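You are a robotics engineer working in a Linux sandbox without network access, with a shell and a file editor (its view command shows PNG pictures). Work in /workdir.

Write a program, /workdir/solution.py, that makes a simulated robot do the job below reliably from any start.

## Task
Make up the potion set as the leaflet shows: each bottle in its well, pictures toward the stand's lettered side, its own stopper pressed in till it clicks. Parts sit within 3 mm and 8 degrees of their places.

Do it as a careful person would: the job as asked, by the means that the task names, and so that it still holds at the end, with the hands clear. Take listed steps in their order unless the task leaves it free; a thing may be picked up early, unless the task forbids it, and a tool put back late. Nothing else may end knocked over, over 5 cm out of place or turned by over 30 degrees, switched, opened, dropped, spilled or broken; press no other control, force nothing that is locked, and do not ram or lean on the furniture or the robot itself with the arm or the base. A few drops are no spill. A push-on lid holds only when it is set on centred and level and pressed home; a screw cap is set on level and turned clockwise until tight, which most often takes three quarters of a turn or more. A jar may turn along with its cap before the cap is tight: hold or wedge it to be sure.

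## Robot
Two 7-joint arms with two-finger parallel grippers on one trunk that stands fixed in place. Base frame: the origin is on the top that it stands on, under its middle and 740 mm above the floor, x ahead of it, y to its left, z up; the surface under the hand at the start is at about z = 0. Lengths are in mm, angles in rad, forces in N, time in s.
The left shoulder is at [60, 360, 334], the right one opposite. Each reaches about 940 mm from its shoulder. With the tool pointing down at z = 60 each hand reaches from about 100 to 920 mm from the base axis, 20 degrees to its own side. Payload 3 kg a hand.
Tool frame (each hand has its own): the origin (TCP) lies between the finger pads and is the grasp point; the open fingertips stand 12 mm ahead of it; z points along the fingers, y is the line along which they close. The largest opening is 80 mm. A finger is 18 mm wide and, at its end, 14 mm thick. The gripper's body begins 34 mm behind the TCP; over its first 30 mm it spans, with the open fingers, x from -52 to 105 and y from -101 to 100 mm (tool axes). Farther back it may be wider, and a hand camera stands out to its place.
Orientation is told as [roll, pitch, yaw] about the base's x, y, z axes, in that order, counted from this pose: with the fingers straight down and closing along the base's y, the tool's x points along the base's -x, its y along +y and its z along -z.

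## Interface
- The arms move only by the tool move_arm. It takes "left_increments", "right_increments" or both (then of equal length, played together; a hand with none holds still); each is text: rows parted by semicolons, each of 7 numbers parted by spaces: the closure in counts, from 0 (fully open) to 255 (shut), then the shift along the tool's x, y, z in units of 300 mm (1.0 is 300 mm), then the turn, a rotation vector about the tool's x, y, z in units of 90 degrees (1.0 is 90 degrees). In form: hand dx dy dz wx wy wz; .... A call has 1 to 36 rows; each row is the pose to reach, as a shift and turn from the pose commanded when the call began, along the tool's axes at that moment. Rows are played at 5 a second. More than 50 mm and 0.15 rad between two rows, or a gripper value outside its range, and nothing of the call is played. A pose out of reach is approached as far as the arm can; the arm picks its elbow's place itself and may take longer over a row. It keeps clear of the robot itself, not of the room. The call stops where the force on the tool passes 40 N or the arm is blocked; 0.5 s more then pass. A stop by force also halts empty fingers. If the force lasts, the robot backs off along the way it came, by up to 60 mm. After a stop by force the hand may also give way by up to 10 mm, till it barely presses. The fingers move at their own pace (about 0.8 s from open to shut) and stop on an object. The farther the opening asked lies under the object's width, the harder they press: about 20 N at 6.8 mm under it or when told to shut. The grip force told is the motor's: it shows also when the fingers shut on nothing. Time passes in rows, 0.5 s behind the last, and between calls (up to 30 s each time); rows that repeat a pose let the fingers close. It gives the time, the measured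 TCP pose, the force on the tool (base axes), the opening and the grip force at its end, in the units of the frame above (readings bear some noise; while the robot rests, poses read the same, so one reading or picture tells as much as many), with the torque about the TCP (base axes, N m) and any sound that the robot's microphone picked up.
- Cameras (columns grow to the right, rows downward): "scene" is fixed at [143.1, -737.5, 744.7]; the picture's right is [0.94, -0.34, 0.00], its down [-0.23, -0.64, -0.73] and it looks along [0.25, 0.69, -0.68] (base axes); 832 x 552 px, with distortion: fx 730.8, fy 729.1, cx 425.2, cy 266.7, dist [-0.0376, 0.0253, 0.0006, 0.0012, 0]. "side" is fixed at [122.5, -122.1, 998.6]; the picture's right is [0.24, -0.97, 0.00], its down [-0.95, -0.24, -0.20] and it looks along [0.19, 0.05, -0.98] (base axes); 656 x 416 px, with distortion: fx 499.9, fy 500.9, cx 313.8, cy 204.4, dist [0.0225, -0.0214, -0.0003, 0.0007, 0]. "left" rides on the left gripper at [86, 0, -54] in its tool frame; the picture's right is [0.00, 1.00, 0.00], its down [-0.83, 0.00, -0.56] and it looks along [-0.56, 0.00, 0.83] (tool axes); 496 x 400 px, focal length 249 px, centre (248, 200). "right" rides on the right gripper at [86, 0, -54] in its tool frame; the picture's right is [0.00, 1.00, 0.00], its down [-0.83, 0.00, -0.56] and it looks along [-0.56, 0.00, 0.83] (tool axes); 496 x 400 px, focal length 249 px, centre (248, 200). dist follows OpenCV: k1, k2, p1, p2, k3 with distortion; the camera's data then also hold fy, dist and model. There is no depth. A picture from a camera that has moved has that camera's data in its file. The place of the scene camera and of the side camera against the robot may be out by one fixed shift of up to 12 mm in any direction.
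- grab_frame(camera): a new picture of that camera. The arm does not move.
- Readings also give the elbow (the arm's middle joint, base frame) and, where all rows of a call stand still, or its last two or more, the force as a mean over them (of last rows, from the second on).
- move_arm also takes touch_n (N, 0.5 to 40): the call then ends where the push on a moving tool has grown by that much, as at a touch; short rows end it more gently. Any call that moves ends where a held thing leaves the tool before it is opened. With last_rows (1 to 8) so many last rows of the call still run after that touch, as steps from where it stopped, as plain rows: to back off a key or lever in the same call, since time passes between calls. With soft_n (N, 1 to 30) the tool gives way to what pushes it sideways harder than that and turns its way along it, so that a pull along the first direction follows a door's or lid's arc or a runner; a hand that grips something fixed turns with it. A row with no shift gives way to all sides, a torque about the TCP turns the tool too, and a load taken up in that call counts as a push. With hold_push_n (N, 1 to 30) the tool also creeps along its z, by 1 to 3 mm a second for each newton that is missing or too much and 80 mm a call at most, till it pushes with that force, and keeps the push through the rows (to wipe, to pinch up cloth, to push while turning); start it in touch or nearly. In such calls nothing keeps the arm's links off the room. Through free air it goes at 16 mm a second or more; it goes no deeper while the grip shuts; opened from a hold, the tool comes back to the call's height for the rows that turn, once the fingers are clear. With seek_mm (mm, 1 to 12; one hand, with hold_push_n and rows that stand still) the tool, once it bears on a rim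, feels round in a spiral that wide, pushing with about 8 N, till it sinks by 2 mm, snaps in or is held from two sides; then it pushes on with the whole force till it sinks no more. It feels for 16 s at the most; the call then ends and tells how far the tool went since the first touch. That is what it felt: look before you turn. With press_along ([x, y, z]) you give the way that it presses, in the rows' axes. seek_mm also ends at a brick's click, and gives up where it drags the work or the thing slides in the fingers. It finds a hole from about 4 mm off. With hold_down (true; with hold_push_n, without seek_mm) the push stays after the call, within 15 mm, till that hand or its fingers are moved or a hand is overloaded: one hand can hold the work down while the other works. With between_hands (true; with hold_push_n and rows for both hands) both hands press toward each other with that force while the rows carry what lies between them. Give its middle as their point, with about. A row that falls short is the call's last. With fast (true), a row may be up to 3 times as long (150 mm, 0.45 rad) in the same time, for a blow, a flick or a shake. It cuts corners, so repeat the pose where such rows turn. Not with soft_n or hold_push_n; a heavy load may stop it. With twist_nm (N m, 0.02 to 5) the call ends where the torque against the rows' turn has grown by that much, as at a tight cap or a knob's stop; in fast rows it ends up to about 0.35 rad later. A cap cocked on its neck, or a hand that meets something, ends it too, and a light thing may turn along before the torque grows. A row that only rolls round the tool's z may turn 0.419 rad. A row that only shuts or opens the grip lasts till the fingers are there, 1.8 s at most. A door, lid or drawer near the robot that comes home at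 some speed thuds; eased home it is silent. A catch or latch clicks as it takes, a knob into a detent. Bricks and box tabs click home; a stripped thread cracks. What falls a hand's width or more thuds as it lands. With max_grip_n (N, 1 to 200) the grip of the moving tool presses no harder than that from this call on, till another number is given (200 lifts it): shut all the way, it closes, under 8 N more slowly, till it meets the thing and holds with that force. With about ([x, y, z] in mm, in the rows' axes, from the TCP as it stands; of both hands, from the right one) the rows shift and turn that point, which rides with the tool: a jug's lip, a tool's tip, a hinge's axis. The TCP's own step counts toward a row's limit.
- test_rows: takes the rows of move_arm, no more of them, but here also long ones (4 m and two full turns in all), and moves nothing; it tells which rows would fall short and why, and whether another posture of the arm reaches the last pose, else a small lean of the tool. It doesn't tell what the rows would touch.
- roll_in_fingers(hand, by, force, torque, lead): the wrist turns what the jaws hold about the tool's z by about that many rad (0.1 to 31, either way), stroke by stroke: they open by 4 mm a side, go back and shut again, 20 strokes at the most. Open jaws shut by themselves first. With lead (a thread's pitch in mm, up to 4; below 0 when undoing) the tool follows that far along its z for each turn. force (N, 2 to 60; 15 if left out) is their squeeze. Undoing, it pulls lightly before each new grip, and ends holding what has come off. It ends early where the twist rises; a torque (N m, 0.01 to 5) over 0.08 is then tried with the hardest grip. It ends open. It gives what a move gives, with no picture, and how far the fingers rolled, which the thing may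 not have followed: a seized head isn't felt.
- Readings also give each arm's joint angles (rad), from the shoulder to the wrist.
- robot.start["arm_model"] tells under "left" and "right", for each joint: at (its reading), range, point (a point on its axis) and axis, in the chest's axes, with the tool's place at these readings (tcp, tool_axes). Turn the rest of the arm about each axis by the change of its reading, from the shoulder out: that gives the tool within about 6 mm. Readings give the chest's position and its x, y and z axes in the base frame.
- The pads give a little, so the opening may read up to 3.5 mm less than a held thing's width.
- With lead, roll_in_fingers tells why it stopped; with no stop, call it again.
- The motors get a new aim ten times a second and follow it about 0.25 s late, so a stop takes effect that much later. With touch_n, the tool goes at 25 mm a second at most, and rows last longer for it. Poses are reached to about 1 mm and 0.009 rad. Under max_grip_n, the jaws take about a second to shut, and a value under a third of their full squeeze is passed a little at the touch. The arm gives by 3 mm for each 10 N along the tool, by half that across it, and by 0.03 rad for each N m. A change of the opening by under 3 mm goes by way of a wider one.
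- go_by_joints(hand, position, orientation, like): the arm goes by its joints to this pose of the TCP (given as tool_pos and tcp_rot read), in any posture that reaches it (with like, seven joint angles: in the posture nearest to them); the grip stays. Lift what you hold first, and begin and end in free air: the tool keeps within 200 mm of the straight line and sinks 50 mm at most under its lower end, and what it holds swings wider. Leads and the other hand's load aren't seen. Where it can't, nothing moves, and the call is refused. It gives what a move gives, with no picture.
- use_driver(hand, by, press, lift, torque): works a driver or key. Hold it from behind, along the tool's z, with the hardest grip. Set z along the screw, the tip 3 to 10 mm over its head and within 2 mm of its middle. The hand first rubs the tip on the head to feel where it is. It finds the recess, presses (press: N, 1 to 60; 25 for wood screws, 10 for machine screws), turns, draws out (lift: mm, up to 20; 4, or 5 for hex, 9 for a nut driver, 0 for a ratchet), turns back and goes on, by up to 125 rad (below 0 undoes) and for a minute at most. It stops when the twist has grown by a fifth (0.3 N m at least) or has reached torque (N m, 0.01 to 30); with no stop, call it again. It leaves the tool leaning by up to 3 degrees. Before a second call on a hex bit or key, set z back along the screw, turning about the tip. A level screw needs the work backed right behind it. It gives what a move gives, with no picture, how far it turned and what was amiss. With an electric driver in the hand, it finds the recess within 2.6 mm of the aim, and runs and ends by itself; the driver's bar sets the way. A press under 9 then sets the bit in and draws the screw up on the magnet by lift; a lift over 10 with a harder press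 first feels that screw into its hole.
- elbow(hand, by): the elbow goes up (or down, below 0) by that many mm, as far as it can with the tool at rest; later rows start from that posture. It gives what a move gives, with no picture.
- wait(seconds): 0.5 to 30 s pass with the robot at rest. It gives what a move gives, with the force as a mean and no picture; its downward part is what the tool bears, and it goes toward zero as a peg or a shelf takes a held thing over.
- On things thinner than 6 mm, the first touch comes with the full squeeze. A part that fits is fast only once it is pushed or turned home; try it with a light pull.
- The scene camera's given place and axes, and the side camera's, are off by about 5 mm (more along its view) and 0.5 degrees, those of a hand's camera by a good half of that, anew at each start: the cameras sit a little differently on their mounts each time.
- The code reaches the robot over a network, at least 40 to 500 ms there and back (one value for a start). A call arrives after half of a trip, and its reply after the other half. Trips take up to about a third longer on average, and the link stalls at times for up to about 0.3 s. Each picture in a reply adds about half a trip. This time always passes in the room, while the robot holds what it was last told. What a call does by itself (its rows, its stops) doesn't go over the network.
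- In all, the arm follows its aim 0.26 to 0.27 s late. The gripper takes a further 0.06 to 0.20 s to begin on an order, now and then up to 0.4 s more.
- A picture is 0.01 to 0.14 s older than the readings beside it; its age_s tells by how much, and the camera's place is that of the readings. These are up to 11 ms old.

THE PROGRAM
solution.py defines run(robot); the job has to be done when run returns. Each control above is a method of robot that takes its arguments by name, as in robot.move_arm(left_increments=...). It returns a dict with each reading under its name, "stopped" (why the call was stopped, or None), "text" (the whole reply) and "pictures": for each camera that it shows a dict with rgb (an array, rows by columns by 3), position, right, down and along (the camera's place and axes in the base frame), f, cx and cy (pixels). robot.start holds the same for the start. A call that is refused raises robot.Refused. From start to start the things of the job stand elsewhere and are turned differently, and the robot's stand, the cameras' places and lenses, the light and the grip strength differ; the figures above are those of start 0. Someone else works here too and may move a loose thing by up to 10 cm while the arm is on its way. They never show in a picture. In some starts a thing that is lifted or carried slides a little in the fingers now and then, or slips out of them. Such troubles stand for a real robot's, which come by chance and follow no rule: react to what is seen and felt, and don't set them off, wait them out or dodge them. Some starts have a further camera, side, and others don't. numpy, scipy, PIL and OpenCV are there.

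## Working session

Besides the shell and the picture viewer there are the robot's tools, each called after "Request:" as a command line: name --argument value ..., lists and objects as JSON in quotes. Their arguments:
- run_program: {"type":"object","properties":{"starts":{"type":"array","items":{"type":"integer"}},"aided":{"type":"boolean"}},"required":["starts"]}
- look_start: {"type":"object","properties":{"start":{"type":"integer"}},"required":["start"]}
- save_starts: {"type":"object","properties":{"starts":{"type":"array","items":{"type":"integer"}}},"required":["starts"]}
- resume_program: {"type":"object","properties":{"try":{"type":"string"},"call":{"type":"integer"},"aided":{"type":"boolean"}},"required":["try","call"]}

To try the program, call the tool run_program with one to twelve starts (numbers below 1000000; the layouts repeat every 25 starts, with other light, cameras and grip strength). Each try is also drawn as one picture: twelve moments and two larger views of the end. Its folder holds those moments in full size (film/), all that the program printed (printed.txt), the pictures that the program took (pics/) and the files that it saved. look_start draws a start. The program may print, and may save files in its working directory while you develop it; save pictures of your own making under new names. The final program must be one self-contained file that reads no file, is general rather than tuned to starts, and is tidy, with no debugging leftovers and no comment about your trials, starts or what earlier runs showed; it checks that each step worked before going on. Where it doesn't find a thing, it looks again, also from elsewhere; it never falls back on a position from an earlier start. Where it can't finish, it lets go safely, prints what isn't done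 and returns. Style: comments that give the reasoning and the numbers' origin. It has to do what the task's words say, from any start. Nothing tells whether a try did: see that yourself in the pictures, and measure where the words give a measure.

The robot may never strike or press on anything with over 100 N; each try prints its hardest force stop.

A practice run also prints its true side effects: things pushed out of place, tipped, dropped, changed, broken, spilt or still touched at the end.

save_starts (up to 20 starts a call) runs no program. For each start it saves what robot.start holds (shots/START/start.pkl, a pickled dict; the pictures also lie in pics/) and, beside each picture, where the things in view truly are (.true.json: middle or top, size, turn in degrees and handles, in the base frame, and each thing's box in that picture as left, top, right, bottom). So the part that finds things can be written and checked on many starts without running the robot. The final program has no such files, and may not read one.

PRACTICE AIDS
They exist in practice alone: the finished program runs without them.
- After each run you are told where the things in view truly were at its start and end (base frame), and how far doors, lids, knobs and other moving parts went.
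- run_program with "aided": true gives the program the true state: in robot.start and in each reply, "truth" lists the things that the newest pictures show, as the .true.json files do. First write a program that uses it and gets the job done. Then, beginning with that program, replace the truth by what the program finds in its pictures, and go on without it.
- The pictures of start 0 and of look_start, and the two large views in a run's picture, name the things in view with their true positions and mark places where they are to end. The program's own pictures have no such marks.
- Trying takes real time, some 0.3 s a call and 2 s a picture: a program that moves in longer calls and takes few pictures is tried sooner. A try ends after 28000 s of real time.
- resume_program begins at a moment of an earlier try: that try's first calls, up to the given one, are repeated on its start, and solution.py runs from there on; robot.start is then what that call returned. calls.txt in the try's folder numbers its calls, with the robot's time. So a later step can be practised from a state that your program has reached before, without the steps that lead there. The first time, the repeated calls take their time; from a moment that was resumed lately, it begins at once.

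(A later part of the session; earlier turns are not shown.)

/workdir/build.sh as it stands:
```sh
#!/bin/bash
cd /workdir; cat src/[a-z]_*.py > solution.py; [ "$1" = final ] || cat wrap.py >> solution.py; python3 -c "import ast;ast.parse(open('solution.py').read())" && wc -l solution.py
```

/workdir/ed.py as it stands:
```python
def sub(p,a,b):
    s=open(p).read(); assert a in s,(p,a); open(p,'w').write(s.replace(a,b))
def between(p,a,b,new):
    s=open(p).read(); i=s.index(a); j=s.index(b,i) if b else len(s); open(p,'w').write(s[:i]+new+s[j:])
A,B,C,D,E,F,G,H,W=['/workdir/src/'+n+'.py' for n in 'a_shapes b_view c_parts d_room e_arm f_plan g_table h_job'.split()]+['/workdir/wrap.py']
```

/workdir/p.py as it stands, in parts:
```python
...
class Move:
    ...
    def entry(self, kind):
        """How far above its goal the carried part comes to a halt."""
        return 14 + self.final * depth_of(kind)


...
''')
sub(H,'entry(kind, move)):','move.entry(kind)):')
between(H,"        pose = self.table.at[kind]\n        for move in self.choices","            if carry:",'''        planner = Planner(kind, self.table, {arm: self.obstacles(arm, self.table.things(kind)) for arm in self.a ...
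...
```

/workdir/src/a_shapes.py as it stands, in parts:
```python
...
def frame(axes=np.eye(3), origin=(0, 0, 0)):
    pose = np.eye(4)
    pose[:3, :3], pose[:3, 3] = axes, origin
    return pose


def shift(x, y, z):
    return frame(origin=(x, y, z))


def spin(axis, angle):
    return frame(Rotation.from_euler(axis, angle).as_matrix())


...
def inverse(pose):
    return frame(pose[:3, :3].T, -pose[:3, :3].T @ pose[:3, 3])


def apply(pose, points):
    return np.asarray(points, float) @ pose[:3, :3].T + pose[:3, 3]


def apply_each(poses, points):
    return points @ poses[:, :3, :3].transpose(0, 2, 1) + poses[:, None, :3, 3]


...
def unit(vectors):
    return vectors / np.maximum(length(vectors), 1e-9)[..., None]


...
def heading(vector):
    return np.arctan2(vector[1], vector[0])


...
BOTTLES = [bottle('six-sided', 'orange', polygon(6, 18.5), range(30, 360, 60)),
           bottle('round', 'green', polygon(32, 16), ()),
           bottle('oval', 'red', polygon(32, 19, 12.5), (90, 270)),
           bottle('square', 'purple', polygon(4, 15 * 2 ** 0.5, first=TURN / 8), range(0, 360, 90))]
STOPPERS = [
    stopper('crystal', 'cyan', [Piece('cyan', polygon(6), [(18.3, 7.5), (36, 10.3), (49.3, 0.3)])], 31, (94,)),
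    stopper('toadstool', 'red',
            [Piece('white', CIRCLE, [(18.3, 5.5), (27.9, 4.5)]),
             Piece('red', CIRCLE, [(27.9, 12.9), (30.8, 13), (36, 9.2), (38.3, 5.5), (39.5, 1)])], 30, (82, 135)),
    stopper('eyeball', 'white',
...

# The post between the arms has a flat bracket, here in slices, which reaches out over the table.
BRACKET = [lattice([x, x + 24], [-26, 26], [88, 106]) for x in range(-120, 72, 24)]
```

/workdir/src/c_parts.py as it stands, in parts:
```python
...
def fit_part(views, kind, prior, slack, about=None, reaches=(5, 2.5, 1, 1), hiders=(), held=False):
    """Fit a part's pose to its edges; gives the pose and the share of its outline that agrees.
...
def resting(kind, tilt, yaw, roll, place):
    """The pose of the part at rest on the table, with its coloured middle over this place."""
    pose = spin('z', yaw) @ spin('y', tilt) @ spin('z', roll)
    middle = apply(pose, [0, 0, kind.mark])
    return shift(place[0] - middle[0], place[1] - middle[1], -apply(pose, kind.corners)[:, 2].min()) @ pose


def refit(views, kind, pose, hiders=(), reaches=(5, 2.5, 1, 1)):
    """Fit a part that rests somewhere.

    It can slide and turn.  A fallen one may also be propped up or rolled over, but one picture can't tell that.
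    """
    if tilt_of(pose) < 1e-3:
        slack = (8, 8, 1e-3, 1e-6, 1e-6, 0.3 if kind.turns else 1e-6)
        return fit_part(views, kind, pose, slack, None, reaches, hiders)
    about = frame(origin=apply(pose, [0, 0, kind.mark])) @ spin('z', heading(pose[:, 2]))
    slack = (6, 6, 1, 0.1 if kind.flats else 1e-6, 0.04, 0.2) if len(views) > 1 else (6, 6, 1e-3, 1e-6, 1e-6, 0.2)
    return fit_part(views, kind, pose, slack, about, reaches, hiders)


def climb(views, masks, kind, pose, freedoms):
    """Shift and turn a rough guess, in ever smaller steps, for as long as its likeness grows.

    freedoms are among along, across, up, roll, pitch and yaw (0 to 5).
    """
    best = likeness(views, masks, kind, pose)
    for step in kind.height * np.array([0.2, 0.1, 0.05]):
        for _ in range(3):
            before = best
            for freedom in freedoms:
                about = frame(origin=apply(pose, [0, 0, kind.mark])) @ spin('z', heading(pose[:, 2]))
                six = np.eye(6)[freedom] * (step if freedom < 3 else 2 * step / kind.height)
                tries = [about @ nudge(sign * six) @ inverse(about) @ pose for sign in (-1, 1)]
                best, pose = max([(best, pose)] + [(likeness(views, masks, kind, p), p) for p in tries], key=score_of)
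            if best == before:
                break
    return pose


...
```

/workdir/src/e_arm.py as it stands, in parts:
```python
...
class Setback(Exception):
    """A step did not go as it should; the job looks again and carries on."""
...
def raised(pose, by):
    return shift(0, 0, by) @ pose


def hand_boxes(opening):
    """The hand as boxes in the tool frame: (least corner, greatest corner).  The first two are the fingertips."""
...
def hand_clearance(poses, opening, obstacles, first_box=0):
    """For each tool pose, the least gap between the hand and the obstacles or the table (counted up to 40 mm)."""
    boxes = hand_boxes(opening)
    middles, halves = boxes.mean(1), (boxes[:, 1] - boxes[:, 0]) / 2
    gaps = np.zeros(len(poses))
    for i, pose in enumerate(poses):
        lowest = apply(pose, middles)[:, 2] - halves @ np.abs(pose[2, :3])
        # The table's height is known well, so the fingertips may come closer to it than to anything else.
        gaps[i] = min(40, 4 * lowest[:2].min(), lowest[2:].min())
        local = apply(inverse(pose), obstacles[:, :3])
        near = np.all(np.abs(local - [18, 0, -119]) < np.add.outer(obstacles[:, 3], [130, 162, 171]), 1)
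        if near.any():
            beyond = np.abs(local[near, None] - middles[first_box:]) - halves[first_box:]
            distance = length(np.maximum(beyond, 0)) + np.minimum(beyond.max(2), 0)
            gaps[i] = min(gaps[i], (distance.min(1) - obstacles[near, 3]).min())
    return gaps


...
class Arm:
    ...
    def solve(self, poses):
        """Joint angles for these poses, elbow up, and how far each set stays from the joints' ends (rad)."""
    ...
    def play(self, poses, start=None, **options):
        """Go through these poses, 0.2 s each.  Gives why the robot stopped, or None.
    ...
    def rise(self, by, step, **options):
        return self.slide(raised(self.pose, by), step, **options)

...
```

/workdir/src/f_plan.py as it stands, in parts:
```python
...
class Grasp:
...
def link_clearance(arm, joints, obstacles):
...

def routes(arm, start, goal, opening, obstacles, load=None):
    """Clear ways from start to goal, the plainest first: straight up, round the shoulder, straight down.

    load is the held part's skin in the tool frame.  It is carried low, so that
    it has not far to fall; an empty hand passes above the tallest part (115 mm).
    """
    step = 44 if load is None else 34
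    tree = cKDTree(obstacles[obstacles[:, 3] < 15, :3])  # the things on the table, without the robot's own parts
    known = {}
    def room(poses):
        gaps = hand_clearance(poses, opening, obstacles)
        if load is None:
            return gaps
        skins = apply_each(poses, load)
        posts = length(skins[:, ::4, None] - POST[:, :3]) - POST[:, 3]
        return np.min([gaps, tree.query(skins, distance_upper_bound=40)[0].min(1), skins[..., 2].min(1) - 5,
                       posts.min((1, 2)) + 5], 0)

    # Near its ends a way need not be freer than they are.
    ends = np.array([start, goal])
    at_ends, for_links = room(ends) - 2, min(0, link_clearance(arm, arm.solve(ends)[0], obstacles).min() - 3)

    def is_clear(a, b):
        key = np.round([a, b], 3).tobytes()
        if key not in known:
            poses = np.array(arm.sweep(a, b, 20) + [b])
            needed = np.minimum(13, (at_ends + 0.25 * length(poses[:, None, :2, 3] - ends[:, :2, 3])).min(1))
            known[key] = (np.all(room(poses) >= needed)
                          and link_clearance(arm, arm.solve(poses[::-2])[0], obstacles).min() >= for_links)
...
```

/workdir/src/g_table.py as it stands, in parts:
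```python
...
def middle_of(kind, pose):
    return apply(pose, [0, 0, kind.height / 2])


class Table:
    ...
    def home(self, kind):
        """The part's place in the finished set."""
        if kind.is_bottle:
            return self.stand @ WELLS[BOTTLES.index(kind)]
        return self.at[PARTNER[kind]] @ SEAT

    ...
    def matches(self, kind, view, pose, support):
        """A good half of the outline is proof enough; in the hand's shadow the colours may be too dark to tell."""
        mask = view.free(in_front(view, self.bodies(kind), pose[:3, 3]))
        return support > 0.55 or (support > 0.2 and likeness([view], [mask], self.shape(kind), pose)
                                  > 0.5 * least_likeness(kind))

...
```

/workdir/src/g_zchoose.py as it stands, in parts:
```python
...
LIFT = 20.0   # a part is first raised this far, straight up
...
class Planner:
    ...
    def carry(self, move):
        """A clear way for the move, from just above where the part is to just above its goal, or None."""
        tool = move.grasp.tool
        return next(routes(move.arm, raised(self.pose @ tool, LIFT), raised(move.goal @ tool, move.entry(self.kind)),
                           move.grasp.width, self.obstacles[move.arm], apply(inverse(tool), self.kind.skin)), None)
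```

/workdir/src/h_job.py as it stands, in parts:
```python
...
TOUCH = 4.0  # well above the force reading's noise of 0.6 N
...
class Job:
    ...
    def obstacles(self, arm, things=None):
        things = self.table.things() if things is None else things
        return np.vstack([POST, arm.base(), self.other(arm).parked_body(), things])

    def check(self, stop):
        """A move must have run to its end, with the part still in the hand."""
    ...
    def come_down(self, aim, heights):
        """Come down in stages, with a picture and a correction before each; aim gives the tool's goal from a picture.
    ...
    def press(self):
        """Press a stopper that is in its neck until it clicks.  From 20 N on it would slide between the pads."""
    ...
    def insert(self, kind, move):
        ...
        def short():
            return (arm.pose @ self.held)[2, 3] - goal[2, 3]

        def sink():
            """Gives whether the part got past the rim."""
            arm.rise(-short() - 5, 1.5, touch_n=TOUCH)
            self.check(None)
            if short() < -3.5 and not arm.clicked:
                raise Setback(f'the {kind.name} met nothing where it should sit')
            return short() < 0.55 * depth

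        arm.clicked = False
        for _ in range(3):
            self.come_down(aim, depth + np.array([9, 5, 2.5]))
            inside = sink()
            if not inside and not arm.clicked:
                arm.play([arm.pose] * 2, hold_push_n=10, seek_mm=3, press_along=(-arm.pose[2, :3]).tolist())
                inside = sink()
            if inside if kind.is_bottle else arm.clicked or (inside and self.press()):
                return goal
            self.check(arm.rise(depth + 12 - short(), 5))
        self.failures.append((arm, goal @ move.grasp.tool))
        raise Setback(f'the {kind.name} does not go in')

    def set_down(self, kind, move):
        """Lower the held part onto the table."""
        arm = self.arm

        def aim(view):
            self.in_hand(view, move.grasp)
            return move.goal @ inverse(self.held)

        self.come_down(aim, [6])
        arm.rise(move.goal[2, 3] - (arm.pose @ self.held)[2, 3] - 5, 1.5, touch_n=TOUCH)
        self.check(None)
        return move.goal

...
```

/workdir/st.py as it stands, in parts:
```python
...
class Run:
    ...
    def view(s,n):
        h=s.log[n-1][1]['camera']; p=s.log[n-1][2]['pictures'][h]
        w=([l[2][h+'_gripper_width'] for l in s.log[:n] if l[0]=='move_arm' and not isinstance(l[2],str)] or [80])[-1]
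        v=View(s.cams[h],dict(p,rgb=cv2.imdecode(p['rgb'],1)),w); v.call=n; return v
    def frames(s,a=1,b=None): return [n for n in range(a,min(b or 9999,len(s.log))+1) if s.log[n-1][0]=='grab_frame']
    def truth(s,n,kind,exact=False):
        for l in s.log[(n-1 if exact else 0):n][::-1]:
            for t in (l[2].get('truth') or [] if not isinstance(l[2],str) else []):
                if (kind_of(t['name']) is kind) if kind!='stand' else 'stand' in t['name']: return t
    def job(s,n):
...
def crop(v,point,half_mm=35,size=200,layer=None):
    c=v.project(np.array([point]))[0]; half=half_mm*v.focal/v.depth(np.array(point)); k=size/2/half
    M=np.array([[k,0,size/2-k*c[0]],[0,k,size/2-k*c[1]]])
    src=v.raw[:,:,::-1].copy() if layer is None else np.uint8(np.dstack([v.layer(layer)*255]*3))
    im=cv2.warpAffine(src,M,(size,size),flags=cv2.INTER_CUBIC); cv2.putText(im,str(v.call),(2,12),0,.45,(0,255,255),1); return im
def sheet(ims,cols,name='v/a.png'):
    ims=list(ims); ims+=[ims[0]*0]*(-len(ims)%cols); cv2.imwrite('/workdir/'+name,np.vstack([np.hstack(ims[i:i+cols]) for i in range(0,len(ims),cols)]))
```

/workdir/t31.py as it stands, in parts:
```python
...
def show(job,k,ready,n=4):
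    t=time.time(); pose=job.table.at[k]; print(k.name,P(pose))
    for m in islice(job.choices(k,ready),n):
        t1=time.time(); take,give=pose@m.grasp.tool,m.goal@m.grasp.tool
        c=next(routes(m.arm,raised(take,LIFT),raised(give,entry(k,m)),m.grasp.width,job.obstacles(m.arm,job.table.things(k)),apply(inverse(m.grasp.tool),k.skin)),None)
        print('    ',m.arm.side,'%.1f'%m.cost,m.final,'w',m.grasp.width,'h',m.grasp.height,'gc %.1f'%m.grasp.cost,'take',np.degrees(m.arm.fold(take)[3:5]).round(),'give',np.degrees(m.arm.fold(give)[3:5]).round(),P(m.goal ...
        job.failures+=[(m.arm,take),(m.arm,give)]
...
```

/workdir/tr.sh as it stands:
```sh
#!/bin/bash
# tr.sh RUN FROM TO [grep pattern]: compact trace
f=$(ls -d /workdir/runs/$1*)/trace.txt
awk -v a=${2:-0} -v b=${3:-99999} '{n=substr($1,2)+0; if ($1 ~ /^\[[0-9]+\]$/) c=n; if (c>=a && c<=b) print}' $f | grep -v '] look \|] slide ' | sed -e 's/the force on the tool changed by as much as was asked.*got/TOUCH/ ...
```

```bash
cd /workdir; grep -n 'entry' src/h_job.py; python3 - <<'EOF'
s=open('p.py').read(); i=s.index("sub(H,'entry(kind, move)):'"); s=s[i:].replace("sub(H,'entry(kind, move)):','move.entry(kind)):')","sub(H,'entry(kind, move))):','move.entry(kind))):')")
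exec(open('ed.py').read()); exec(s)
EOF
./build.sh; cat > prof.py <<'EOF'
import cProfile,pstats
__name__='x'; exec(open('t31.py').read())
pr=cProfile.Profile(); pr.enable()
show(Run('020_start18').job(166),BOTTLES[0],True,8)
show(Run('017_start23').job(202),STOPPERS[0],True,8)
pr.disable(); pstats.Stats(pr).sort_stats('cumtime').print_stats(16)
EOF
python3 prof.py | cut -c1-200
```

```text
234:            carry = next(routes(arm, raised(take, LIFT), raised(give, entry(kind, move)), move.grasp.width,
379:        if not self.travel(raised(move.goal @ inverse(self.held), entry(kind, move))):
2141 solution.py
six-sided bottle [ 85. -40.   0.] yaw 78 tilt 0
     left 7.0 True w 20 h 68 gc 4.4 take [-106.  -20.] give [-133.  -20.] [ 254. -332.    4.] yaw 63 tilt 0 carry 23 2.6 s + 0.6
     left 8.6 True w 32 h 41 gc 3.3 take [104.  40.] give [77. 40.] [ 254. -332.    4.] yaw 63 tilt 0 carry 26 0.0 s + 0.6
     left 8.0 True w 32 h 41 gc 1.8 take [-76. -40.] give [-103.  -40.] [ 254. -332.    4.] yaw 63 tilt 0 carry 26 0.0 s + 0.7
     right 8.9 True w 32 h 41 gc 5.2 take [-67.  50.] give [-5. 50.] [ 254. -332.    4.] yaw 63 tilt 0 carry 28 0.0 s + 0.6
     right 9.1 True w 20 h 68 gc 6.8 take [ 98. -50.] give [160. -50.] [ 254. -332.    4.] yaw 63 tilt 0 carry 28 17.3 s + 1.2
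     left 9.9 True w 20 h 68 gc 4.1 take [-151.  -10.] give [-178.  -10.] [ 254. -332.    4.] yaw 63 tilt 0 carry 82 0.0 s + 1.3
     left 11.8 False w 20 h 68 gc 5.0 take [-181.  -30.] give [-193.  -30.] [410. 140.   0.] yaw 120 tilt 0 carry None 0.0 s + 0.9
     right 12.0 True w 20 h 68 gc 9.2 take [-97.  50.] give [-35.  50.] [ 254. -332.    4.] yaw 63 tilt 0 carry 23 0.0 s + 0.3
crystal stopper [  17. -173.   -0.] yaw 14 tilt 0
     left 8.5 True w 20 h 14 gc 3.3 take [108.  40.] give [68. 40.] [234. -79.  65.] yaw 0 tilt 0 carry 15 5.3 s + 0.5
     left 9.4 True w 20 h 14 gc 0.2 take [33. 10.] give [-6. 10.] [234. -79.  65.] yaw 0 tilt 0 carry 14 12.4 s + 1.2
     left 9.7 True w 20 h 14 gc 1.0 take [-72. -30.] give [-112.  -30.] [234. -79.  65.] yaw 0 tilt 0 carry 15 0.0 s + 0.5
     right 12.4 True w 20 h 14 gc 3.3 take [-43.  40.] give [-42.  40.] [234. -79.  65.] yaw -30 tilt 0 carry 31 0.0 s + 1.6
     left 10.3 True w 20 h 14 gc 0.1 take [-132.  -10.] give [-171.  -10.] [234. -79.  65.] yaw 0 tilt 0 carry 14 0.0 s + 1.3
     right 14.0 True w 21 h 14 gc 3.3 take [59. 40.] give [61. 40.] [234. -79.  65.] yaw -30 tilt 0 carry 63 0.0 s + 2.0
     right 14.6 True w 20 h 14 gc 1.0 take [225. -30.] give [137. -30.] [234. -79.  65.] yaw -120 tilt 0 carry None 0.0 s + 7.4
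     right 15.9 True w 21 h 14 gc 1.0 take [122. -30.] give [182. -30.] [234. -79.  65.] yaw 30 tilt 0 carry 22 0.0 s + 0.8
         8055773 function calls (8051675 primitive calls) in 59.567 seconds

   Ordered by: cumulative time
   List reduced from 383 to 16 due to restriction <16>

   ncalls  tottime  percall  cumtime  percall filename:lineno(function)
        2    0.002    0.001   59.431   29.715 <string>:4(show)
       18    0.001    0.000   37.661    2.092 /workdir/src/g_zchoose.py:93(choices)
       28    0.254    0.009   37.262    1.331 /workdir/src/g_zchoose.py:53(moves)
      336    0.218    0.001   36.530    0.109 /workdir/src/g_zchoose.py:41(effort)
      428    0.047    0.000   36.236    0.085 /workdir/src/f_plan.py:66(discomfort)
        2    0.010    0.005   29.669   14.835 /workdir/src/g_zchoose.py:71(relays)
      890    8.265    0.009   29.276    0.033 /workdir/src/e_arm.py:44(hand_clearance)
       16    0.001    0.000   21.663    1.354 /workdir/src/g_zchoose.py:116(carry)
       20    0.000    0.000   21.660    1.083 {built-in method builtins.next}
       30    0.045    0.002   21.660    0.722 /workdir/src/f_plan.py:101(routes)
      560    3.144    0.006   20.123    0.036 /workdir/src/e_arm.py:147(solve)
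15462/11510    0.018    0.000   20.022    0.002 {built-in method builtins.all}
     2652    0.010    0.000   20.006    0.008 /workdir/src/f_plan.py:146(<genexpr>)
     1732    0.033    0.000   19.996    0.012 /workdir/src/f_plan.py:124(is_clear)
   333544   15.385    0.000   15.385    0.000 {method 'reduce' of 'numpy.ufunc' objects}
      409    1.612    0.004   13.783    0.034 /workdir/src/f_plan.py:111(room)
```

```bash
cd /workdir; cat > p.py <<'EOF'
exec(open('ed.py').read())
between(E,"    gaps = np.zeros(len(poses))\n    for i, pose","# The post between",'''    lowest = apply_each(poses, middles)[..., 2] - np.abs(poses[:, 2, :3]) @ halves.T
    # The table's height is known well, so the fingertips may come closer to it than to anything else.
    gaps = np.minimum(np.minimum(4 * lowest[:, :2].min(1), lowest[:, 2:].min(1)), 40)
    places, radii = obstacles[:, :3].T.copy(), obstacles[:, 3]
    within = np.add.outer([130, 162, 171], radii)  # 40 mm round all the boxes
    for i, pose in enumerate(poses):
        local = pose[:3, :3].T @ (places - pose[:3, 3:])
        near = np.all(np.abs(local - [[18], [0], [-119]]) < within, 0)
        if near.any():
            beyond = np.abs(local[:, None, near] - middles.T[:, first_box:, None]) - halves.T[:, first_box:, None]
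            distance = np.sqrt((np.maximum(beyond, 0) ** 2).sum(0)) + np.minimum(beyond.max(0), 0)
            gaps[i] = min(gaps[i], (distance - radii[near]).min())
    return gaps


''')
sub(E,"    boxes = hand_boxes(opening)\n","    poses, boxes = np.asarray(poses), hand_boxes(opening)\n")
EOF
python3 p.py; ./build.sh; python3 prof.py | cut -c1-200 | sed -n '2,4p;11,13p;19,30p'; grep -n "_spy(Job, 'approach'" wrap.py | cut -c1-80
```

```text
2142 solution.py
     left 7.0 True w 20 h 68 gc 4.4 take [-106.  -20.] give [-133.  -20.] [ 254. -332.    4.] yaw 63 tilt 0 carry 23 2.6 s + 0.7
     left 8.6 True w 32 h 41 gc 3.3 take [104.  40.] give [77. 40.] [ 254. -332.    4.] yaw 63 tilt 0 carry 26 0.0 s + 0.6
     left 8.0 True w 32 h 41 gc 1.8 take [-76. -40.] give [-103.  -40.] [ 254. -332.    4.] yaw 63 tilt 0 carry 26 0.0 s + 0.8
     left 8.5 True w 20 h 14 gc 3.3 take [108.  40.] give [68. 40.] [234. -79.  65.] yaw 0 tilt 0 carry 15 4.5 s + 0.4
     left 9.4 True w 20 h 14 gc 0.2 take [33. 10.] give [-6. 10.] [234. -79.  65.] yaw 0 tilt 0 carry 14 12.6 s + 1.1
     left 9.7 True w 20 h 14 gc 1.0 take [-72. -30.] give [-112.  -30.] [234. -79.  65.] yaw 0 tilt 0 carry 15 0.0 s + 0.5
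         7610273 function calls (7606175 primitive calls) in 54.975 seconds

   Ordered by: cumulative time
   List reduced from 383 to 16 due to restriction <16>

   ncalls  tottime  percall  cumtime  percall filename:lineno(function)
        2    0.002    0.001   54.764   27.382 <string>:4(show)
       18    0.001    0.000   37.536    2.085 /workdir/src/g_zchoose.py:93(choices)
       28    0.316    0.011   37.077    1.324 /workdir/src/g_zchoose.py:53(moves)
      336    0.263    0.001   36.197    0.108 /workdir/src/g_zchoose.py:41(effort)
      428    0.055    0.000   35.843    0.084 /workdir/src/f_plan.py:66(discomfort)
        2    0.011    0.005   30.353   15.177 /workdir/src/g_zchoose.py:71(relays)
47:_spy(Job, 'approach', lambda r, s, kind, *a: '%s %s cost %.1f final %s width 
```

Request:
run_program --starts '[23,18]' --aided true

```text
start 23: the program ran to its end; ended at 661 s after 457 calls; force stops 0; side effects: none; picture: runs/022_start23/film.png
truly, at the start (base frame, mm): potion stand middle [236.0, 6.0, 10.0], turned 91.0 degrees; round potion bottle middle [104.0, -89.0, 35.0], turned 134.0 degrees; square potion bottle middle [399.0, -10.0, 35.0], turned -139.0 degrees; six-sided potion bottle middle [151.0, 225.0, 35.0], turned 121.0 degrees; oval potion bottle middle [104.0, 32.0, 35.0], turned 18.0 degrees; toadstool stopper middle [351.0, -202.0, 20.0], turned -111.0 degrees; pumpkin stopper middle [373.0, 125.0, 21.0], turned 55.0 degrees; crystal stopper middle [17.0, -172.0, 25.0], turned -137.0 degrees; eyeball stopper middle [286.0, -202.0, 20.0], turned 56.0 degrees; leaflet middle [562.0, -11.0, 133.0], turned -92.0 degrees; leaflet middle [545.0, 433.0, 133.0], turned -90.0 degrees; ghost shade middle [296.0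, 303.0, 48.0], turned -100.0 degrees
truly, at the end (base frame, mm): potion stand middle [234.0, 9.0, 10.0], turned 91.0 degrees; round potion bottle middle [234.0, -19.0, 39.0], turned 89.0 degrees; square potion bottle middle [232.0, 94.0, 39.0], turned 91.0 degrees; six-sided potion bottle middle [236.0, -75.0, 39.0], turned 92.0 degrees; oval potion bottle middle [232.0, 37.0, 39.0], turned 90.0 degrees; toadstool stopper middle [234.0, -19.0, 85.0], turned -99.0 degrees; pumpkin stopper middle [232.0, 94.0, 86.0], turned 55.0 degrees; crystal stopper middle [236.0, -75.0, 90.0], turned -119.0 degrees; eyeball stopper middle [232.0, 37.0, 85.0], turned 52.0 degrees
Setback: there is no way to carry the crystal stopper.
The potion set is made up.
calls 457 real 597 s

start 18: the program ran to its end; ended at 984 s after 544 calls; force stops 0; side effects: none; picture: runs/022_start18/film.png
truly, at the start (base frame, mm): potion stand middle [293.0, -258.0, 10.0], turned 63.0 degrees; round potion bottle middle [361.0, 36.0, 35.0], turned -17.0 degrees; square potion bottle middle [223.0, 189.0, 35.0], turned 140.0 degrees; six-sided potion bottle middle [86.0, -40.0, 35.0], turned -102.0 degrees; oval potion bottle middle [396.0, -45.0, 35.0], turned -23.0 degrees; toadstool stopper middle [299.0, -86.0, 20.0], turned 8.0 degrees; pumpkin stopper middle [106.0, -99.0, 21.0], turned 17.0 degrees; crystal stopper middle [199.0, -316.0, 10.0], turned -73.0 degrees; eyeball stopper middle [117.0, 41.0, 20.0], turned 105.0 degrees; leaflet middle [629.0, -97.0, 133.0], turned -91.0 degrees; leaflet middle [595.0, 383.0, 133.0], turned -90.0 degrees
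truly, at the end (base frame, mm): potion stand middle [293.0, -257.0, 10.0], turned 63.0 degrees; round potion bottle middle [281.0, -282.0, 39.0], turned 62.0 degrees; square potion bottle middle [332.0, -182.0, 39.0], turned 64.0 degrees; six-sided potion bottle middle [255.0, -332.0, 39.0], turned 63.0 degrees; oval potion bottle middle [306.0, -231.0, 39.0], turned 63.0 degrees; toadstool stopper middle [281.0, -282.0, 85.0], turned 9.0 degrees; pumpkin stopper middle [332.0, -182.0, 86.0], turned 50.0 degrees; crystal stopper middle [255.0, -332.0, 90.0], turned -58.0 degrees; eyeball stopper middle [306.0, -231.0, 85.0], turned 119.0 degrees
Setback: the crystal stopper does not go in.
The potion set is made up.
calls 544 real 745 s
```

```bash
cd /workdir; n=$(grep -m1 SETBACK runs/022_start23/trace.txt | tr -d '[' | cut -d']' -f1); W=250 ./tr.sh 022_start23 $((n-22)) $((n+6)) 'bring|approach|SETB|test|move' | tail -32; echo; W=200 ./tr.sh 022_start23 $n 9999 'bring|approach|SETB'; echo;  W=200 ./tr.sh 022_start18 1 9999 'bring|approach|SETB'
```

```text
[274] test left hand would fall short: row 11, 12, 13, 14, 15 (row 11: the arm would meet the other arm; short by 7.0 mm and 0.017 rad; another posture of the arm reaches the last pose)
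[275] test left hand would fall short: row 13, 14, 15, 16 (row 13: the arm would meet the other arm; short by 9.0 mm and 0.017 rad; another posture of the arm reaches the last pose)
[278] move left 4 {} t 382.0 [359.6, 110.8, 240.7] [0.002, -0.002, -0.703] F [0.2, 0.1, 0.5] w 30.3 0.1 ['head pan, tilt: [-0.086, 1.117]']
[284] move right 35 {} t 397.9 [12.2, -173.5, 74.7] [-0.004, 0.698, 2.857] F [-0.2, -0.1, 0.5] w 30.2 0.0 ['head pan, tilt: [-0.086, 1.117]']
[284] approach crystal stopper right cost 14.0 final True width 21 height 14 lean 40 goal [235.28 -76.06 65. ] yaw 0.9 tilt 0.0
[286] move right 3 T t 399.3 [12.0, -170.1, 66.9] [-0.004, 0.7, 2.831] F [0.6, 0.2, 0.5] w 30.2 0.2 ['head pan, tilt: [-0.086, 1.117]']
[288] move right 8 T t 401.6 [11.5, -169.8, 35.8] [-0.002, 0.693, 2.822] F [-0.9, 0.3, -0.1] w 30.2 0.0 ['head pan, tilt: [-0.086, 1.117]']
[290] move right 4 T t 403.2 [12.3, -170.2, 20.4] [-0.002, 0.696, 2.833] F [0.0, 0.4, 0.0] w 30.2 0.0 ['head pan, tilt: [-0.086, 1.117]']
[292] move right 2 {} t 404.6 [12.3, -170.0, 20.4] [0.0, 0.696, 2.833] F [-0.6, 0.2, -0.7] w 19.5 32.7 ['head pan, tilt: [-0.086, 1.117]']
[293] move right 3 {} t 405.8 [12.5, -170.3, 39.4] [0.0, 0.696, 2.833] F [-0.6, 0.0, -0.9] w 19.5 33.2 ['head pan, tilt: [-0.086, 1.117]']
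[293] SETBACK there is no way to carry the crystal stopper
[296] move right 4 {} t 409.4 [11.3, -170.0, 34.3] [0.0, 0.696, 2.833] F [-0.9, 0.2, -1.0] w 19.5 32.8 ['head pan, tilt: [-0.086, 1.117]']
[298] move right 2 T t 410.6 [11.8, -171.2, 26.9] [-0.002, 0.702, 2.841] F [-0.6, 0.2, 0.0] w 19.5 33.0 ['head pan, tilt: [-0.086, 1.117]']
[299] move right 8 T t 412.5 [12.2, -170.2, 20.4] [0.0, 0.7, 2.843] F [-0.4, 0.4, 1.6] w 19.5 33.2 ['head pan, tilt: [-0.086, 1.117]', "stopped in row 7 (right hand): TOUCH"]

[293] SETBACK there is no way to carry the crystal stopper
[342] == bring crystal stopper {'aside': False}
[359] approach crystal stopper right cost 13.1 final True width 20 height 14 lean 30 goal [235.28 -76.06 65. ] yaw 30.9 tilt 0.0
[380] == bring toadstool stopper {'aside': False}
[383] approach toadstool stopper right cost 1.7 final True width 26 height 30 lean -20 goal [234.5 -20.95 65. ] yaw 12.0 tilt 0.0
[404] == bring eyeball stopper {'aside': False}
[407] approach eyeball stopper right cost 2.9 final True width 23 height 28.4 lean -30 goal [232.73 36.93 65. ] yaw -2.7 tilt 0.0
[428] == bring pumpkin stopper {'aside': False}
[431] approach pumpkin stopper right cost 1.7 final True width 25 height 26 lean -10 goal [231.34 92.81 65. ] yaw 0.2 tilt 0.0

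[74] == bring crystal stopper {'aside': True}
[104] approach crystal stopper left cost 27.6 final False width 32.0 height 31 lean 60 goal [204.54 -26.78 12.79] yaw -119.9 tilt 94.0
[145] == bring six-sided bottle {'aside': False}
[172] approach six-sided bottle left cost 11.9 final False width 20 height 68 lean -20 goal [410. 140. 0.] yaw -30.0 tilt 0.0
[197] == bring six-sided bottle {'aside': False}
[202] approach six-sided bottle left cost 2.3 final True width 32 height 41 lean -10 goal [ 254.38 -332.44 4. ] yaw 62.9 tilt 0.0
[228] == bring round bottle {'aside': False}
[231] approach round bottle left cost 2.7 final True width 32 height 41 lean -30 goal [ 280.64 -282.51 4. ] yaw 62.8 tilt 0.0
[257] == bring oval bottle {'aside': False}
[260] approach oval bottle left cost 1.7 final True width 25 height 41 lean -20 goal [ 305.31 -232.19 4. ] yaw 63.1 tilt 0.0
[288] == bring square bottle {'aside': False}
[301] approach square bottle right cost 3.7 final True width 30 height 41 lean 10 goal [ 331.78 -182.71 4. ] yaw 62.8 tilt 0.0
[327] == bring crystal stopper {'aside': False}
[330] approach crystal stopper right cost 16.8 final True width 20 height 14 lean 70 goal [ 254.96 -332.86 65. ] yaw 152.3 tilt 0.0
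[377] SETBACK the crystal stopper does not go in
[382] SETBACK the crystal stopper slipped from the fingers
[421] == bring crystal stopper {'aside': False}
[440] approach crystal stopper left cost 10.7 final True width 20 height 14 lean -50 goal [ 253.9 -331.66 65. ] yaw -178.1 tilt 0.0
[467] == bring toadstool stopper {'aside': False}
[470] approach toadstool stopper left cost 1.2 final True width 26 height 30 lean -10 goal [ 280.35 -281.04 65. ] yaw 0.0 tilt 0.0
[491] == bring eyeball stopper {'aside': False}
[494] approach eyeball stopper left cost 4.1 final True width 23 height 28.4 lean -30 goal [ 304.04 -230.94 65. ] yaw 16.5 tilt 0.0
[515] == bring pumpkin stopper {'aside': False}
[518] approach pumpkin stopper left cost 2.3 final True width 25 height 26 lean -20 goal [ 330.85 -179.87 65. ] yaw 32.7 tilt 0.0
```

```bash
cd /workdir; W=250 ./tr.sh 022_start18 328 384 'in_hand|SETB|test|move|fit_part crys|>>' | sed -e "s/'head pan[^']*'//" | cut -c1-215; python3 - <<'EOF'
exec(open('st.py').read())
r=Run('022_start18')
fs=r.frames(329,384); print(fs)
sheet([crop(r.view(n),r.view(n).tool[:3,3],45,250) for n in fs[:18]],6)
EOF
```

```text
[330] move right 21 {} t 600.4 [207.0, -13.3, 72.4] [0.0, -0.403, -2.517] F [-0.6, 0.6, -0.2] w 30.4 0.1 
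[330] >> take crystal stopper 
[331] fit_part crystal stopper [192.83 -23.3 11.19] yaw -143.8 tilt 93.2 support 0.67
[332] move right 2 T t 602.3 [207.0, -13.0, 64.8] [0.0, -0.403, -2.515] F [-0.7, 0.0, -0.9] w 30.4 0.1 
[333] fit_part crystal stopper [193.02 -23.05 11.19] yaw -144.3 tilt 93.2 support 0.60
[334] move right 8 T t 605.4 [207.0, -13.4, 33.2] [0.004, -0.412, -2.518] F [0.8, 0.2, -0.2] w 30.4 0.1 
[335] fit_part crystal stopper [191.64 -23.76 11.19] yaw -144.9 tilt 93.2 support 0.47
[336] move right 4 T t 607.7 [205.8, -13.7, 17.4] [-0.002, -0.405, -2.531] F [-0.2, 0.4, -0.2] w 30.4 0.1 
[337] fit_part crystal stopper [186.68 -26.91 11.19] yaw -146.3 tilt 93.2 support 0.41
[338] move right 2 {} t 610.0 [206.1, -13.8, 17.4] [0.0, -0.403, -2.531] F [-0.1, -0.5, 0.1] w 19.6 32.0 
[339] move right 6 {} t 612.0 [206.6, -13.6, 53.6] [0.0, -0.403, -2.531] F [0.2, 0.7, -1.0] w 19.6 32.2 
[339] >> place crystal stopper 
[342] move right 36 {} t 621.7 [287.6, -269.3, 119.5] [-0.01, 0.825, 0.541] F [0.7, -0.6, 0.6] w 19.6 32.3 
[344] move right 15 {} t 625.9 [262.4, -337.6, 110.9] [0.003, 1.225, -0.482] F [0.0, 0.1, -0.5] w 19.6 31.9 
[344] >> insert crystal stopper 
[345] fit_part crystal stopper HELD [-17.99 0.18 13.45] yaw -0.0 tilt 102.7 support 0.40
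[345] in_hand belief [-18.62 -0. 14.85] yaw -0.0 tilt 110.0 TRUE-belief mid(base) [ 0.46 -0.77 8.18] {'yaw': -26.0, 'tilt': 1}
[346] move right 2 T t 627.8 [261.7, -336.4, 105.8] [0.002, 1.217, -0.482] F [0.1, 0.4, 0.0] w 19.6 32.6 
[347] fit_part crystal stopper HELD [-16.96 0.22 15.7 ] yaw -0.0 tilt 107.9 support 0.36
[347] in_hand belief [-18.62 -0. 14.85] yaw -0.0 tilt 110.0 TRUE-belief mid(base) [ 0.46 -0.6 7.42] {'yaw': -26.0, 'tilt': 2}
[348] move right 1 T t 629.5 [262.2, -336.0, 102.2] [0.002, 1.225, -0.482] F [0.2, -0.8, 0.3] w 19.6 31.6 
[349] fit_part crystal stopper HELD [-18.42 0.11 13.85] yaw -0.2 tilt 103.3 support 0.29
[349] in_hand belief [-18.62 -0. 14.85] yaw -0.0 tilt 110.0 TRUE-belief mid(base) [ 0.8 -0.33 8.07] {'yaw': -26.0, 'tilt': 1}
[350] move right 1 T t 631.2 [261.5, -336.7, 99.1] [-0.024, 1.216, -0.506] F [-0.8, 0.4, -0.4] w 19.6 31.4 
[351] move right 11 T t 633.8 [262.2, -336.9, 88.6] [-0.024, 1.216, -0.506] F [-0.2, -1.0, 1.6] w 19.6 32.3 ["stopped in row 9 (right hand): TOUCH"]
[351] >> press
[352] move right 2 {} t 635.1 [262.1, -336.8, 88.4] [-0.026, 1.22, -0.508] F [0.7, -0.1, 9.2] w 19.6 31.9 
[353] move right 3 {} t 636.5 [261.7, -336.5, 88.1] [-0.028, 1.223, -0.51] F [-1.8, 0.3, 17.6] w 19.6 32.0 
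[354] move right 4 {} t 638.2 [261.3, -336.6, 91.6] [-0.024, 1.217, -0.508] F [0.2, 0.1, -0.4] w 19.6 32.3 
[355] move right 4 {} t 639.8 [261.2, -336.7, 109.3] [-0.024, 1.217, -0.506] F [0.6, 0.3, -0.1] w 19.6 32.1 
[356] fit_part crystal stopper HELD [-17.86 0.15 15.83] yaw -0.5 tilt 105.9 support 0.36
[356] in_hand belief [-18.62 -0. 14.85] yaw -0.0 tilt 110.0 TRUE-belief mid(base) [0.73 0.32 8.1 ] {'yaw': -26.0, 'tilt': 3}
[357] move right 1 T t 641.5 [261.7, -336.0, 106.1] [0.002, 1.217, -0.481] F [-0.1, 0.4, -0.3] w 19.6 32.1 
[358] fit_part crystal stopper HELD [-17.52 0.08 15.77] yaw -0.2 tilt 106.3 support 0.37
[358] in_hand belief [-18.62 -0. 14.85] yaw -0.0 tilt 110.0 TRUE-belief mid(base) [ 0.27 -0.41 8.12] {'yaw': -26.0, 'tilt': 4}
[359] move right 2 T t 643.4 [261.6, -336.9, 101.2] [0.002, 1.225, -0.483] F [-0.6, -0.2, 0.4] w 19.6 32.2 
[360] fit_part crystal stopper HELD [-17.91 0.13 15.85] yaw -0.6 tilt 105.9 support 0.41
[360] in_hand belief [-18.62 -0. 14.85] yaw -0.0 tilt 110.0 TRUE-belief mid(base) [ 0.47 -0.32 7.98] {'yaw': -26.0, 'tilt': 3}
[361] move right 1 T t 645.0 [261.5, -337.1, 99.3] [0.0, 1.216, -0.475] F [0.0, 0.3, 0.3] w 19.6 32.4 
[362] move right 12 T t 647.9 [261.8, -336.5, 88.6] [0.0, 1.216, -0.475] F [-0.1, 0.4, 1.5] w 19.6 31.6 ["stopped in row 10 (right hand): TOUCH"]
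[362] >> press
[363] move right 3 {} t 649.3 [261.9, -336.6, 88.4] [-0.002, 1.22, -0.477] F [-0.3, 0.0, 9.6] w 19.6 31.9 
[364] move right 3 {} t 650.8 [262.0, -336.5, 88.2] [-0.004, 1.222, -0.478] F [-1.5, -0.3, 18.3] w 19.6 32.2 
[365] move right 4 {} t 652.4 [261.8, -336.7, 91.9] [0.0, 1.216, -0.475] F [0.2, 0.0, -0.2] w 19.6 31.7 
[366] move right 4 {} t 654.0 [261.5, -336.6, 108.3] [0.002, 1.216, -0.475] F [-0.9, 0.2, -0.4] w 19.6 31.6 
[367] fit_part crystal stopper HELD [-17.62 0.14 15.9 ] yaw -0.8 tilt 106.5 support 0.37
[367] in_hand belief [-18.62 -0. 14.85] yaw -0.0 tilt 110.0 TRUE-belief mid(base) [0.48 0.3 8.12] {'yaw': -26.0, 'tilt': 4}
[368] move right 1 T t 655.7 [261.9, -336.1, 105.8] [0.002, 1.225, -0.484] F [1.0, 0.0, -0.1] w 19.6 32.0 
[369] fit_part crystal stopper HELD [-17.84 0.16 16.04] yaw 0.5 tilt 106.5 support 0.33
[369] in_hand belief [-18.62 -0. 14.85] yaw -0.0 tilt 110.0 TRUE-belief mid(base) [ 1. -0.62 8.27] {'yaw': -26.0, 'tilt': 3}
[370] move right 2 T t 657.6 [261.4, -337.1, 102.6] [-0.023, 1.217, -0.506] F [0.6, -0.1, -0.7] w 19.6 32.2 
[371] fit_part crystal stopper HELD [-18.01 0.13 15.93] yaw -0.4 tilt 105.9 support 0.37
[371] in_hand belief [-18.62 -0. 14.85] yaw -0.0 tilt 110.0 TRUE-belief mid(base) [ 0.63 -0.48 7.72] {'yaw': -26.0, 'tilt': 4}
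[372] move right 1 T t 659.3 [261.6, -336.2, 99.1] [0.004, 1.226, -0.48] F [-0.4, -0.5, -0.1] w 19.6 32.0 
[373] move right 12 T t 662.1 [261.9, -336.3, 88.7] [0.004, 1.226, -0.48] F [0.6, -0.6, 0.5] w 19.6 31.6 ["stopped in row 10 (right hand): TOUCH"]
[373] >> press
[374] move right 3 {} t 663.5 [261.9, -336.3, 88.4] [0.002, 1.227, -0.482] F [-1.6, -0.3, 8.7] w 19.6 32.2 
[375] move right 2 {} t 664.8 [261.8, -336.1, 87.8] [0.002, 1.231, -0.482] F [-0.9, -0.2, 17.0] w 19.6 32.0 
[376] move right 4 {} t 666.5 [261.9, -335.9, 90.5] [0.003, 1.225, -0.48] F [-0.1, 0.2, 0.2] w 19.6 32.4 
[377] move right 4 {} t 668.1 [261.4, -336.3, 109.1] [0.004, 1.223, -0.48] F [0.2, -0.7, -0.2] w 19.6 31.9 
[377] SETBACK the crystal stopper does not go in
[377] >> back_off
[377] >> place crystal stopper 
[380] move right 36 {} t 678.1 [259.4, -87.4, 126.3] [-0.005, -0.047, 2.801] F [-0.6, 0.5, -0.2] w 19.6 32.9 
[382] move right 16 {} t 682.2 [205.9, -14.3, 48.0] [0.005, -0.412, -2.557] F [0.4, -0.1, 0.1] w 0.1 22.7 ['heard: thud', 'stopped in row 16 (right hand): the held thing left the tool; the commanded pose is now the 
[382] SETBACK the crystal stopper slipped from the fingers
[383] move right 6 {} t 684.3 [206.2, -14.5, 130.9] [0.005, -0.41, -2.557] F [0.1, 0.5, -0.2] w 0.1 23.3 
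[383] >> survey
[331, 333, 335, 337, 345, 347, 349, 356, 358, 360, 367, 369, 371]
```

View /workdir/v/a.png

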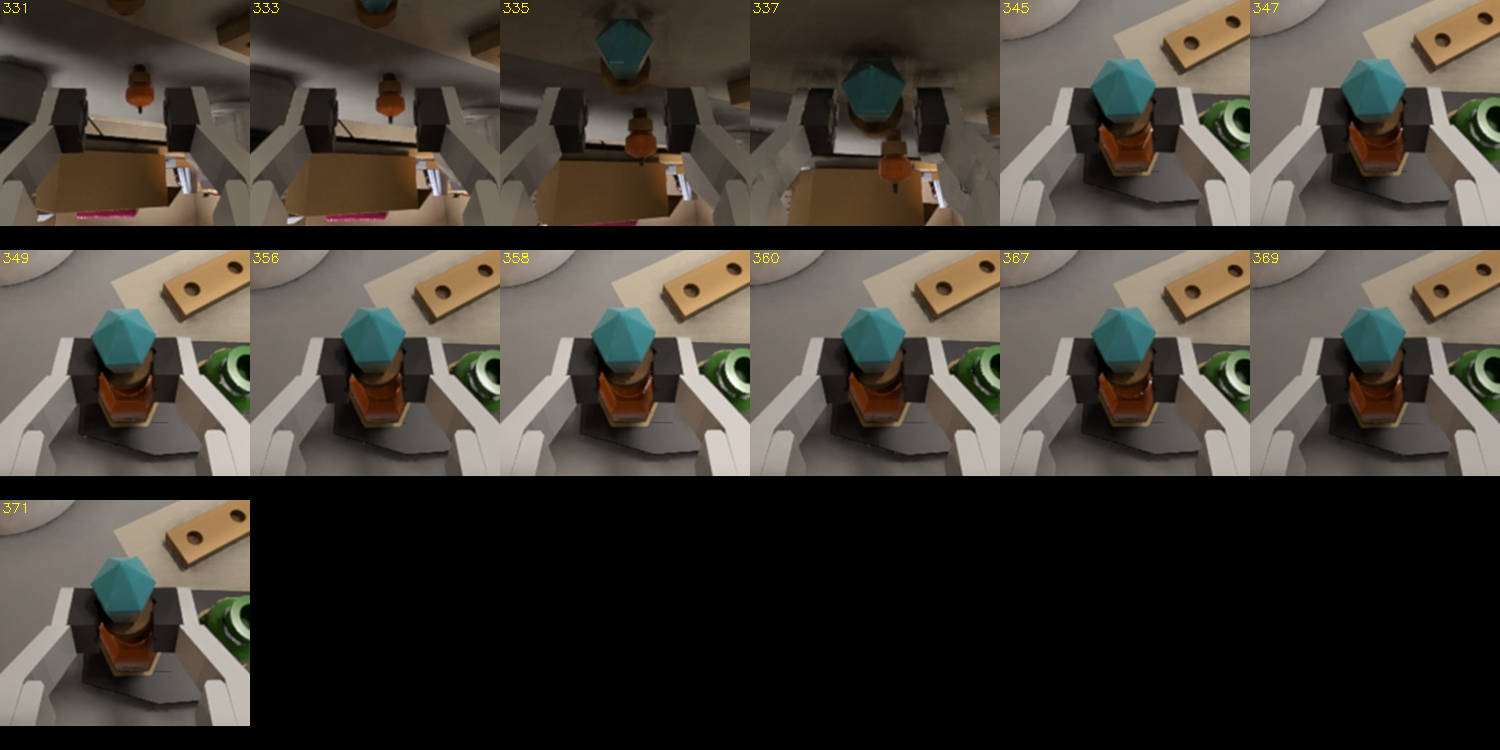

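```bash
cd /workdir; cat > p.py <<'EOF'
exec(open('ed.py').read())
between(C,"    about = frame(origin=apply(pose, [0, 0, kind.mark])) @ spin('z', heading(pose[:, 2]))\n    slack = (6, 6, 1,","def climb",'''    middle = apply(pose, [0, 0, kind.mark])
    if len(views) > 1:
        ahead, slack = pose[:3, 2], (6, 6, 1, 0.1 if kind.flats else 1e-6, 0.04, 0.2)
    else:
        # From less than 30 degrees above, an error of 1 mm in the part's height would pass for 2 mm or more of distance.
        ahead = unit(middle - views[0].pose[:3, 3])
        slack = (6, 6, 1e-3, 1e-6, 1e-6, 0.2) if ahead[2] < -0.5 else (1e-3, 6, 1, 1e-6, 1e-6, 0.2)
    return fit_part(views, kind, pose, slack, shift(*middle) @ spin('z', heading(ahead)), reaches, hiders)


''')
between(H,"        def sink():","    def set_down",'''        def sink():
            """Gives whether the part went home."""
            arm.rise(-short() - 5, 1.5, touch_n=TOUCH)
            self.check(None)
            if short() < -3.5 and not arm.clicked:
                raise Setback(f'the {kind.name} met nothing where it should sit')
            inside = short() < 0.55 * depth
            return inside if kind.is_bottle else arm.clicked or (inside and self.press())

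        arm.clicked = False
        for _ in range(3):
            self.come_down(aim, depth + np.array([9, 5, 2.5]))
            if sink():
                return goal
            # It bears on the rim, so the robot feels round for the hole.
            arm.play([arm.pose] * 2, hold_push_n=10, seek_mm=3, press_along=(-arm.pose[2, :3]).tolist())
            if sink():
                return goal
            self.check(arm.rise(depth + 12 - short(), 5))
        self.failures.append((arm, goal @ move.grasp.tool))
        raise Setback(f'the {kind.name} does not go in')

''')
sub(F,"def routes(arm, start, goal, opening, obstacles, load=None):","def routes(arm, start, goal, opening, obstacles, load=None, leeway=2.5):")
sub(F,"    # Near its ends a way need not be freer than they are.\n","    # Near its ends a way need not be freer than they are, less the leeway.\n")
sub(F,"room(ends) - 2, min(0, link_clearance(arm, arm.solve(ends)[0], obstacles).min() - 3)","room(ends) - leeway, min(0, link_clearance(arm, arm.solve(ends)[0], obstacles).min() - leeway)")
sub('src/g_zchoose.py','''        """A clear way for the move, from just above where the part is to just above its goal, or None."""
        tool = move.grasp.tool
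        return next(routes(move.arm, raised(self.pose @ tool, LIFT), raised(move.goal @ tool, move.entry(self.kind)),
                           move.grasp.width, self.obstacles[move.arm], apply(inverse(tool), self.kind.skin)), None)''','''        """A clear way from just above the part's place to just above its goal, with 2 mm to spare, or None."""
        tool = move.grasp.tool
        start, goal = raised(self.pose @ tool, LIFT), raised(move.goal @ tool, move.entry(self.kind))
        load = apply(inverse(tool), self.kind.skin)
        return next(routes(move.arm, start, goal, move.grasp.width, self.obstacles[move.arm], load, 0.5), None)''')
EOF
python3 p.py; ./build.sh; python3 - <<'EOF'
exec(open('st.py').read())
r=Run('022_start18'); job=r.job(330); k=STOPPERS[0]; p=job.table.at[k]; print(middle_of(k,p),r.truth(331,k))
for n in (331,333,335,337):
    p,s=refit([r.view(n)],k,p); print(middle_of(k,p),s,job.table.matches(k,r.view(n),p,s),unit(middle_of(k,p)-r.view(n).pose[:3,3]))
EOF
```

```text
2149 solution.py
[213.46  -8.72   9.8 ] {'name': 'crystal stopper', 'centre': [214.0, -9.0, 10.0], 'size': [21.0, 21.0, 49.0], 'yaw': 36.0, 'tilt': 94, 'foot_top_z': [-2.0, 22.0]}
[212.77  -8.83   9.8 ] 0.6872374716819419 True [-0.63 -0.44 -0.64]
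[213.04  -8.72   9.8 ] 0.6165884657785886 True [-0.66 -0.46 -0.6 ]
[213.22  -8.98  10.12] 0.46671456691548613 True [-0.76 -0.53 -0.38]
[212.91  -8.51  10.  ] 0.3447447087990149 True [-0.8  -0.54 -0.25]
```

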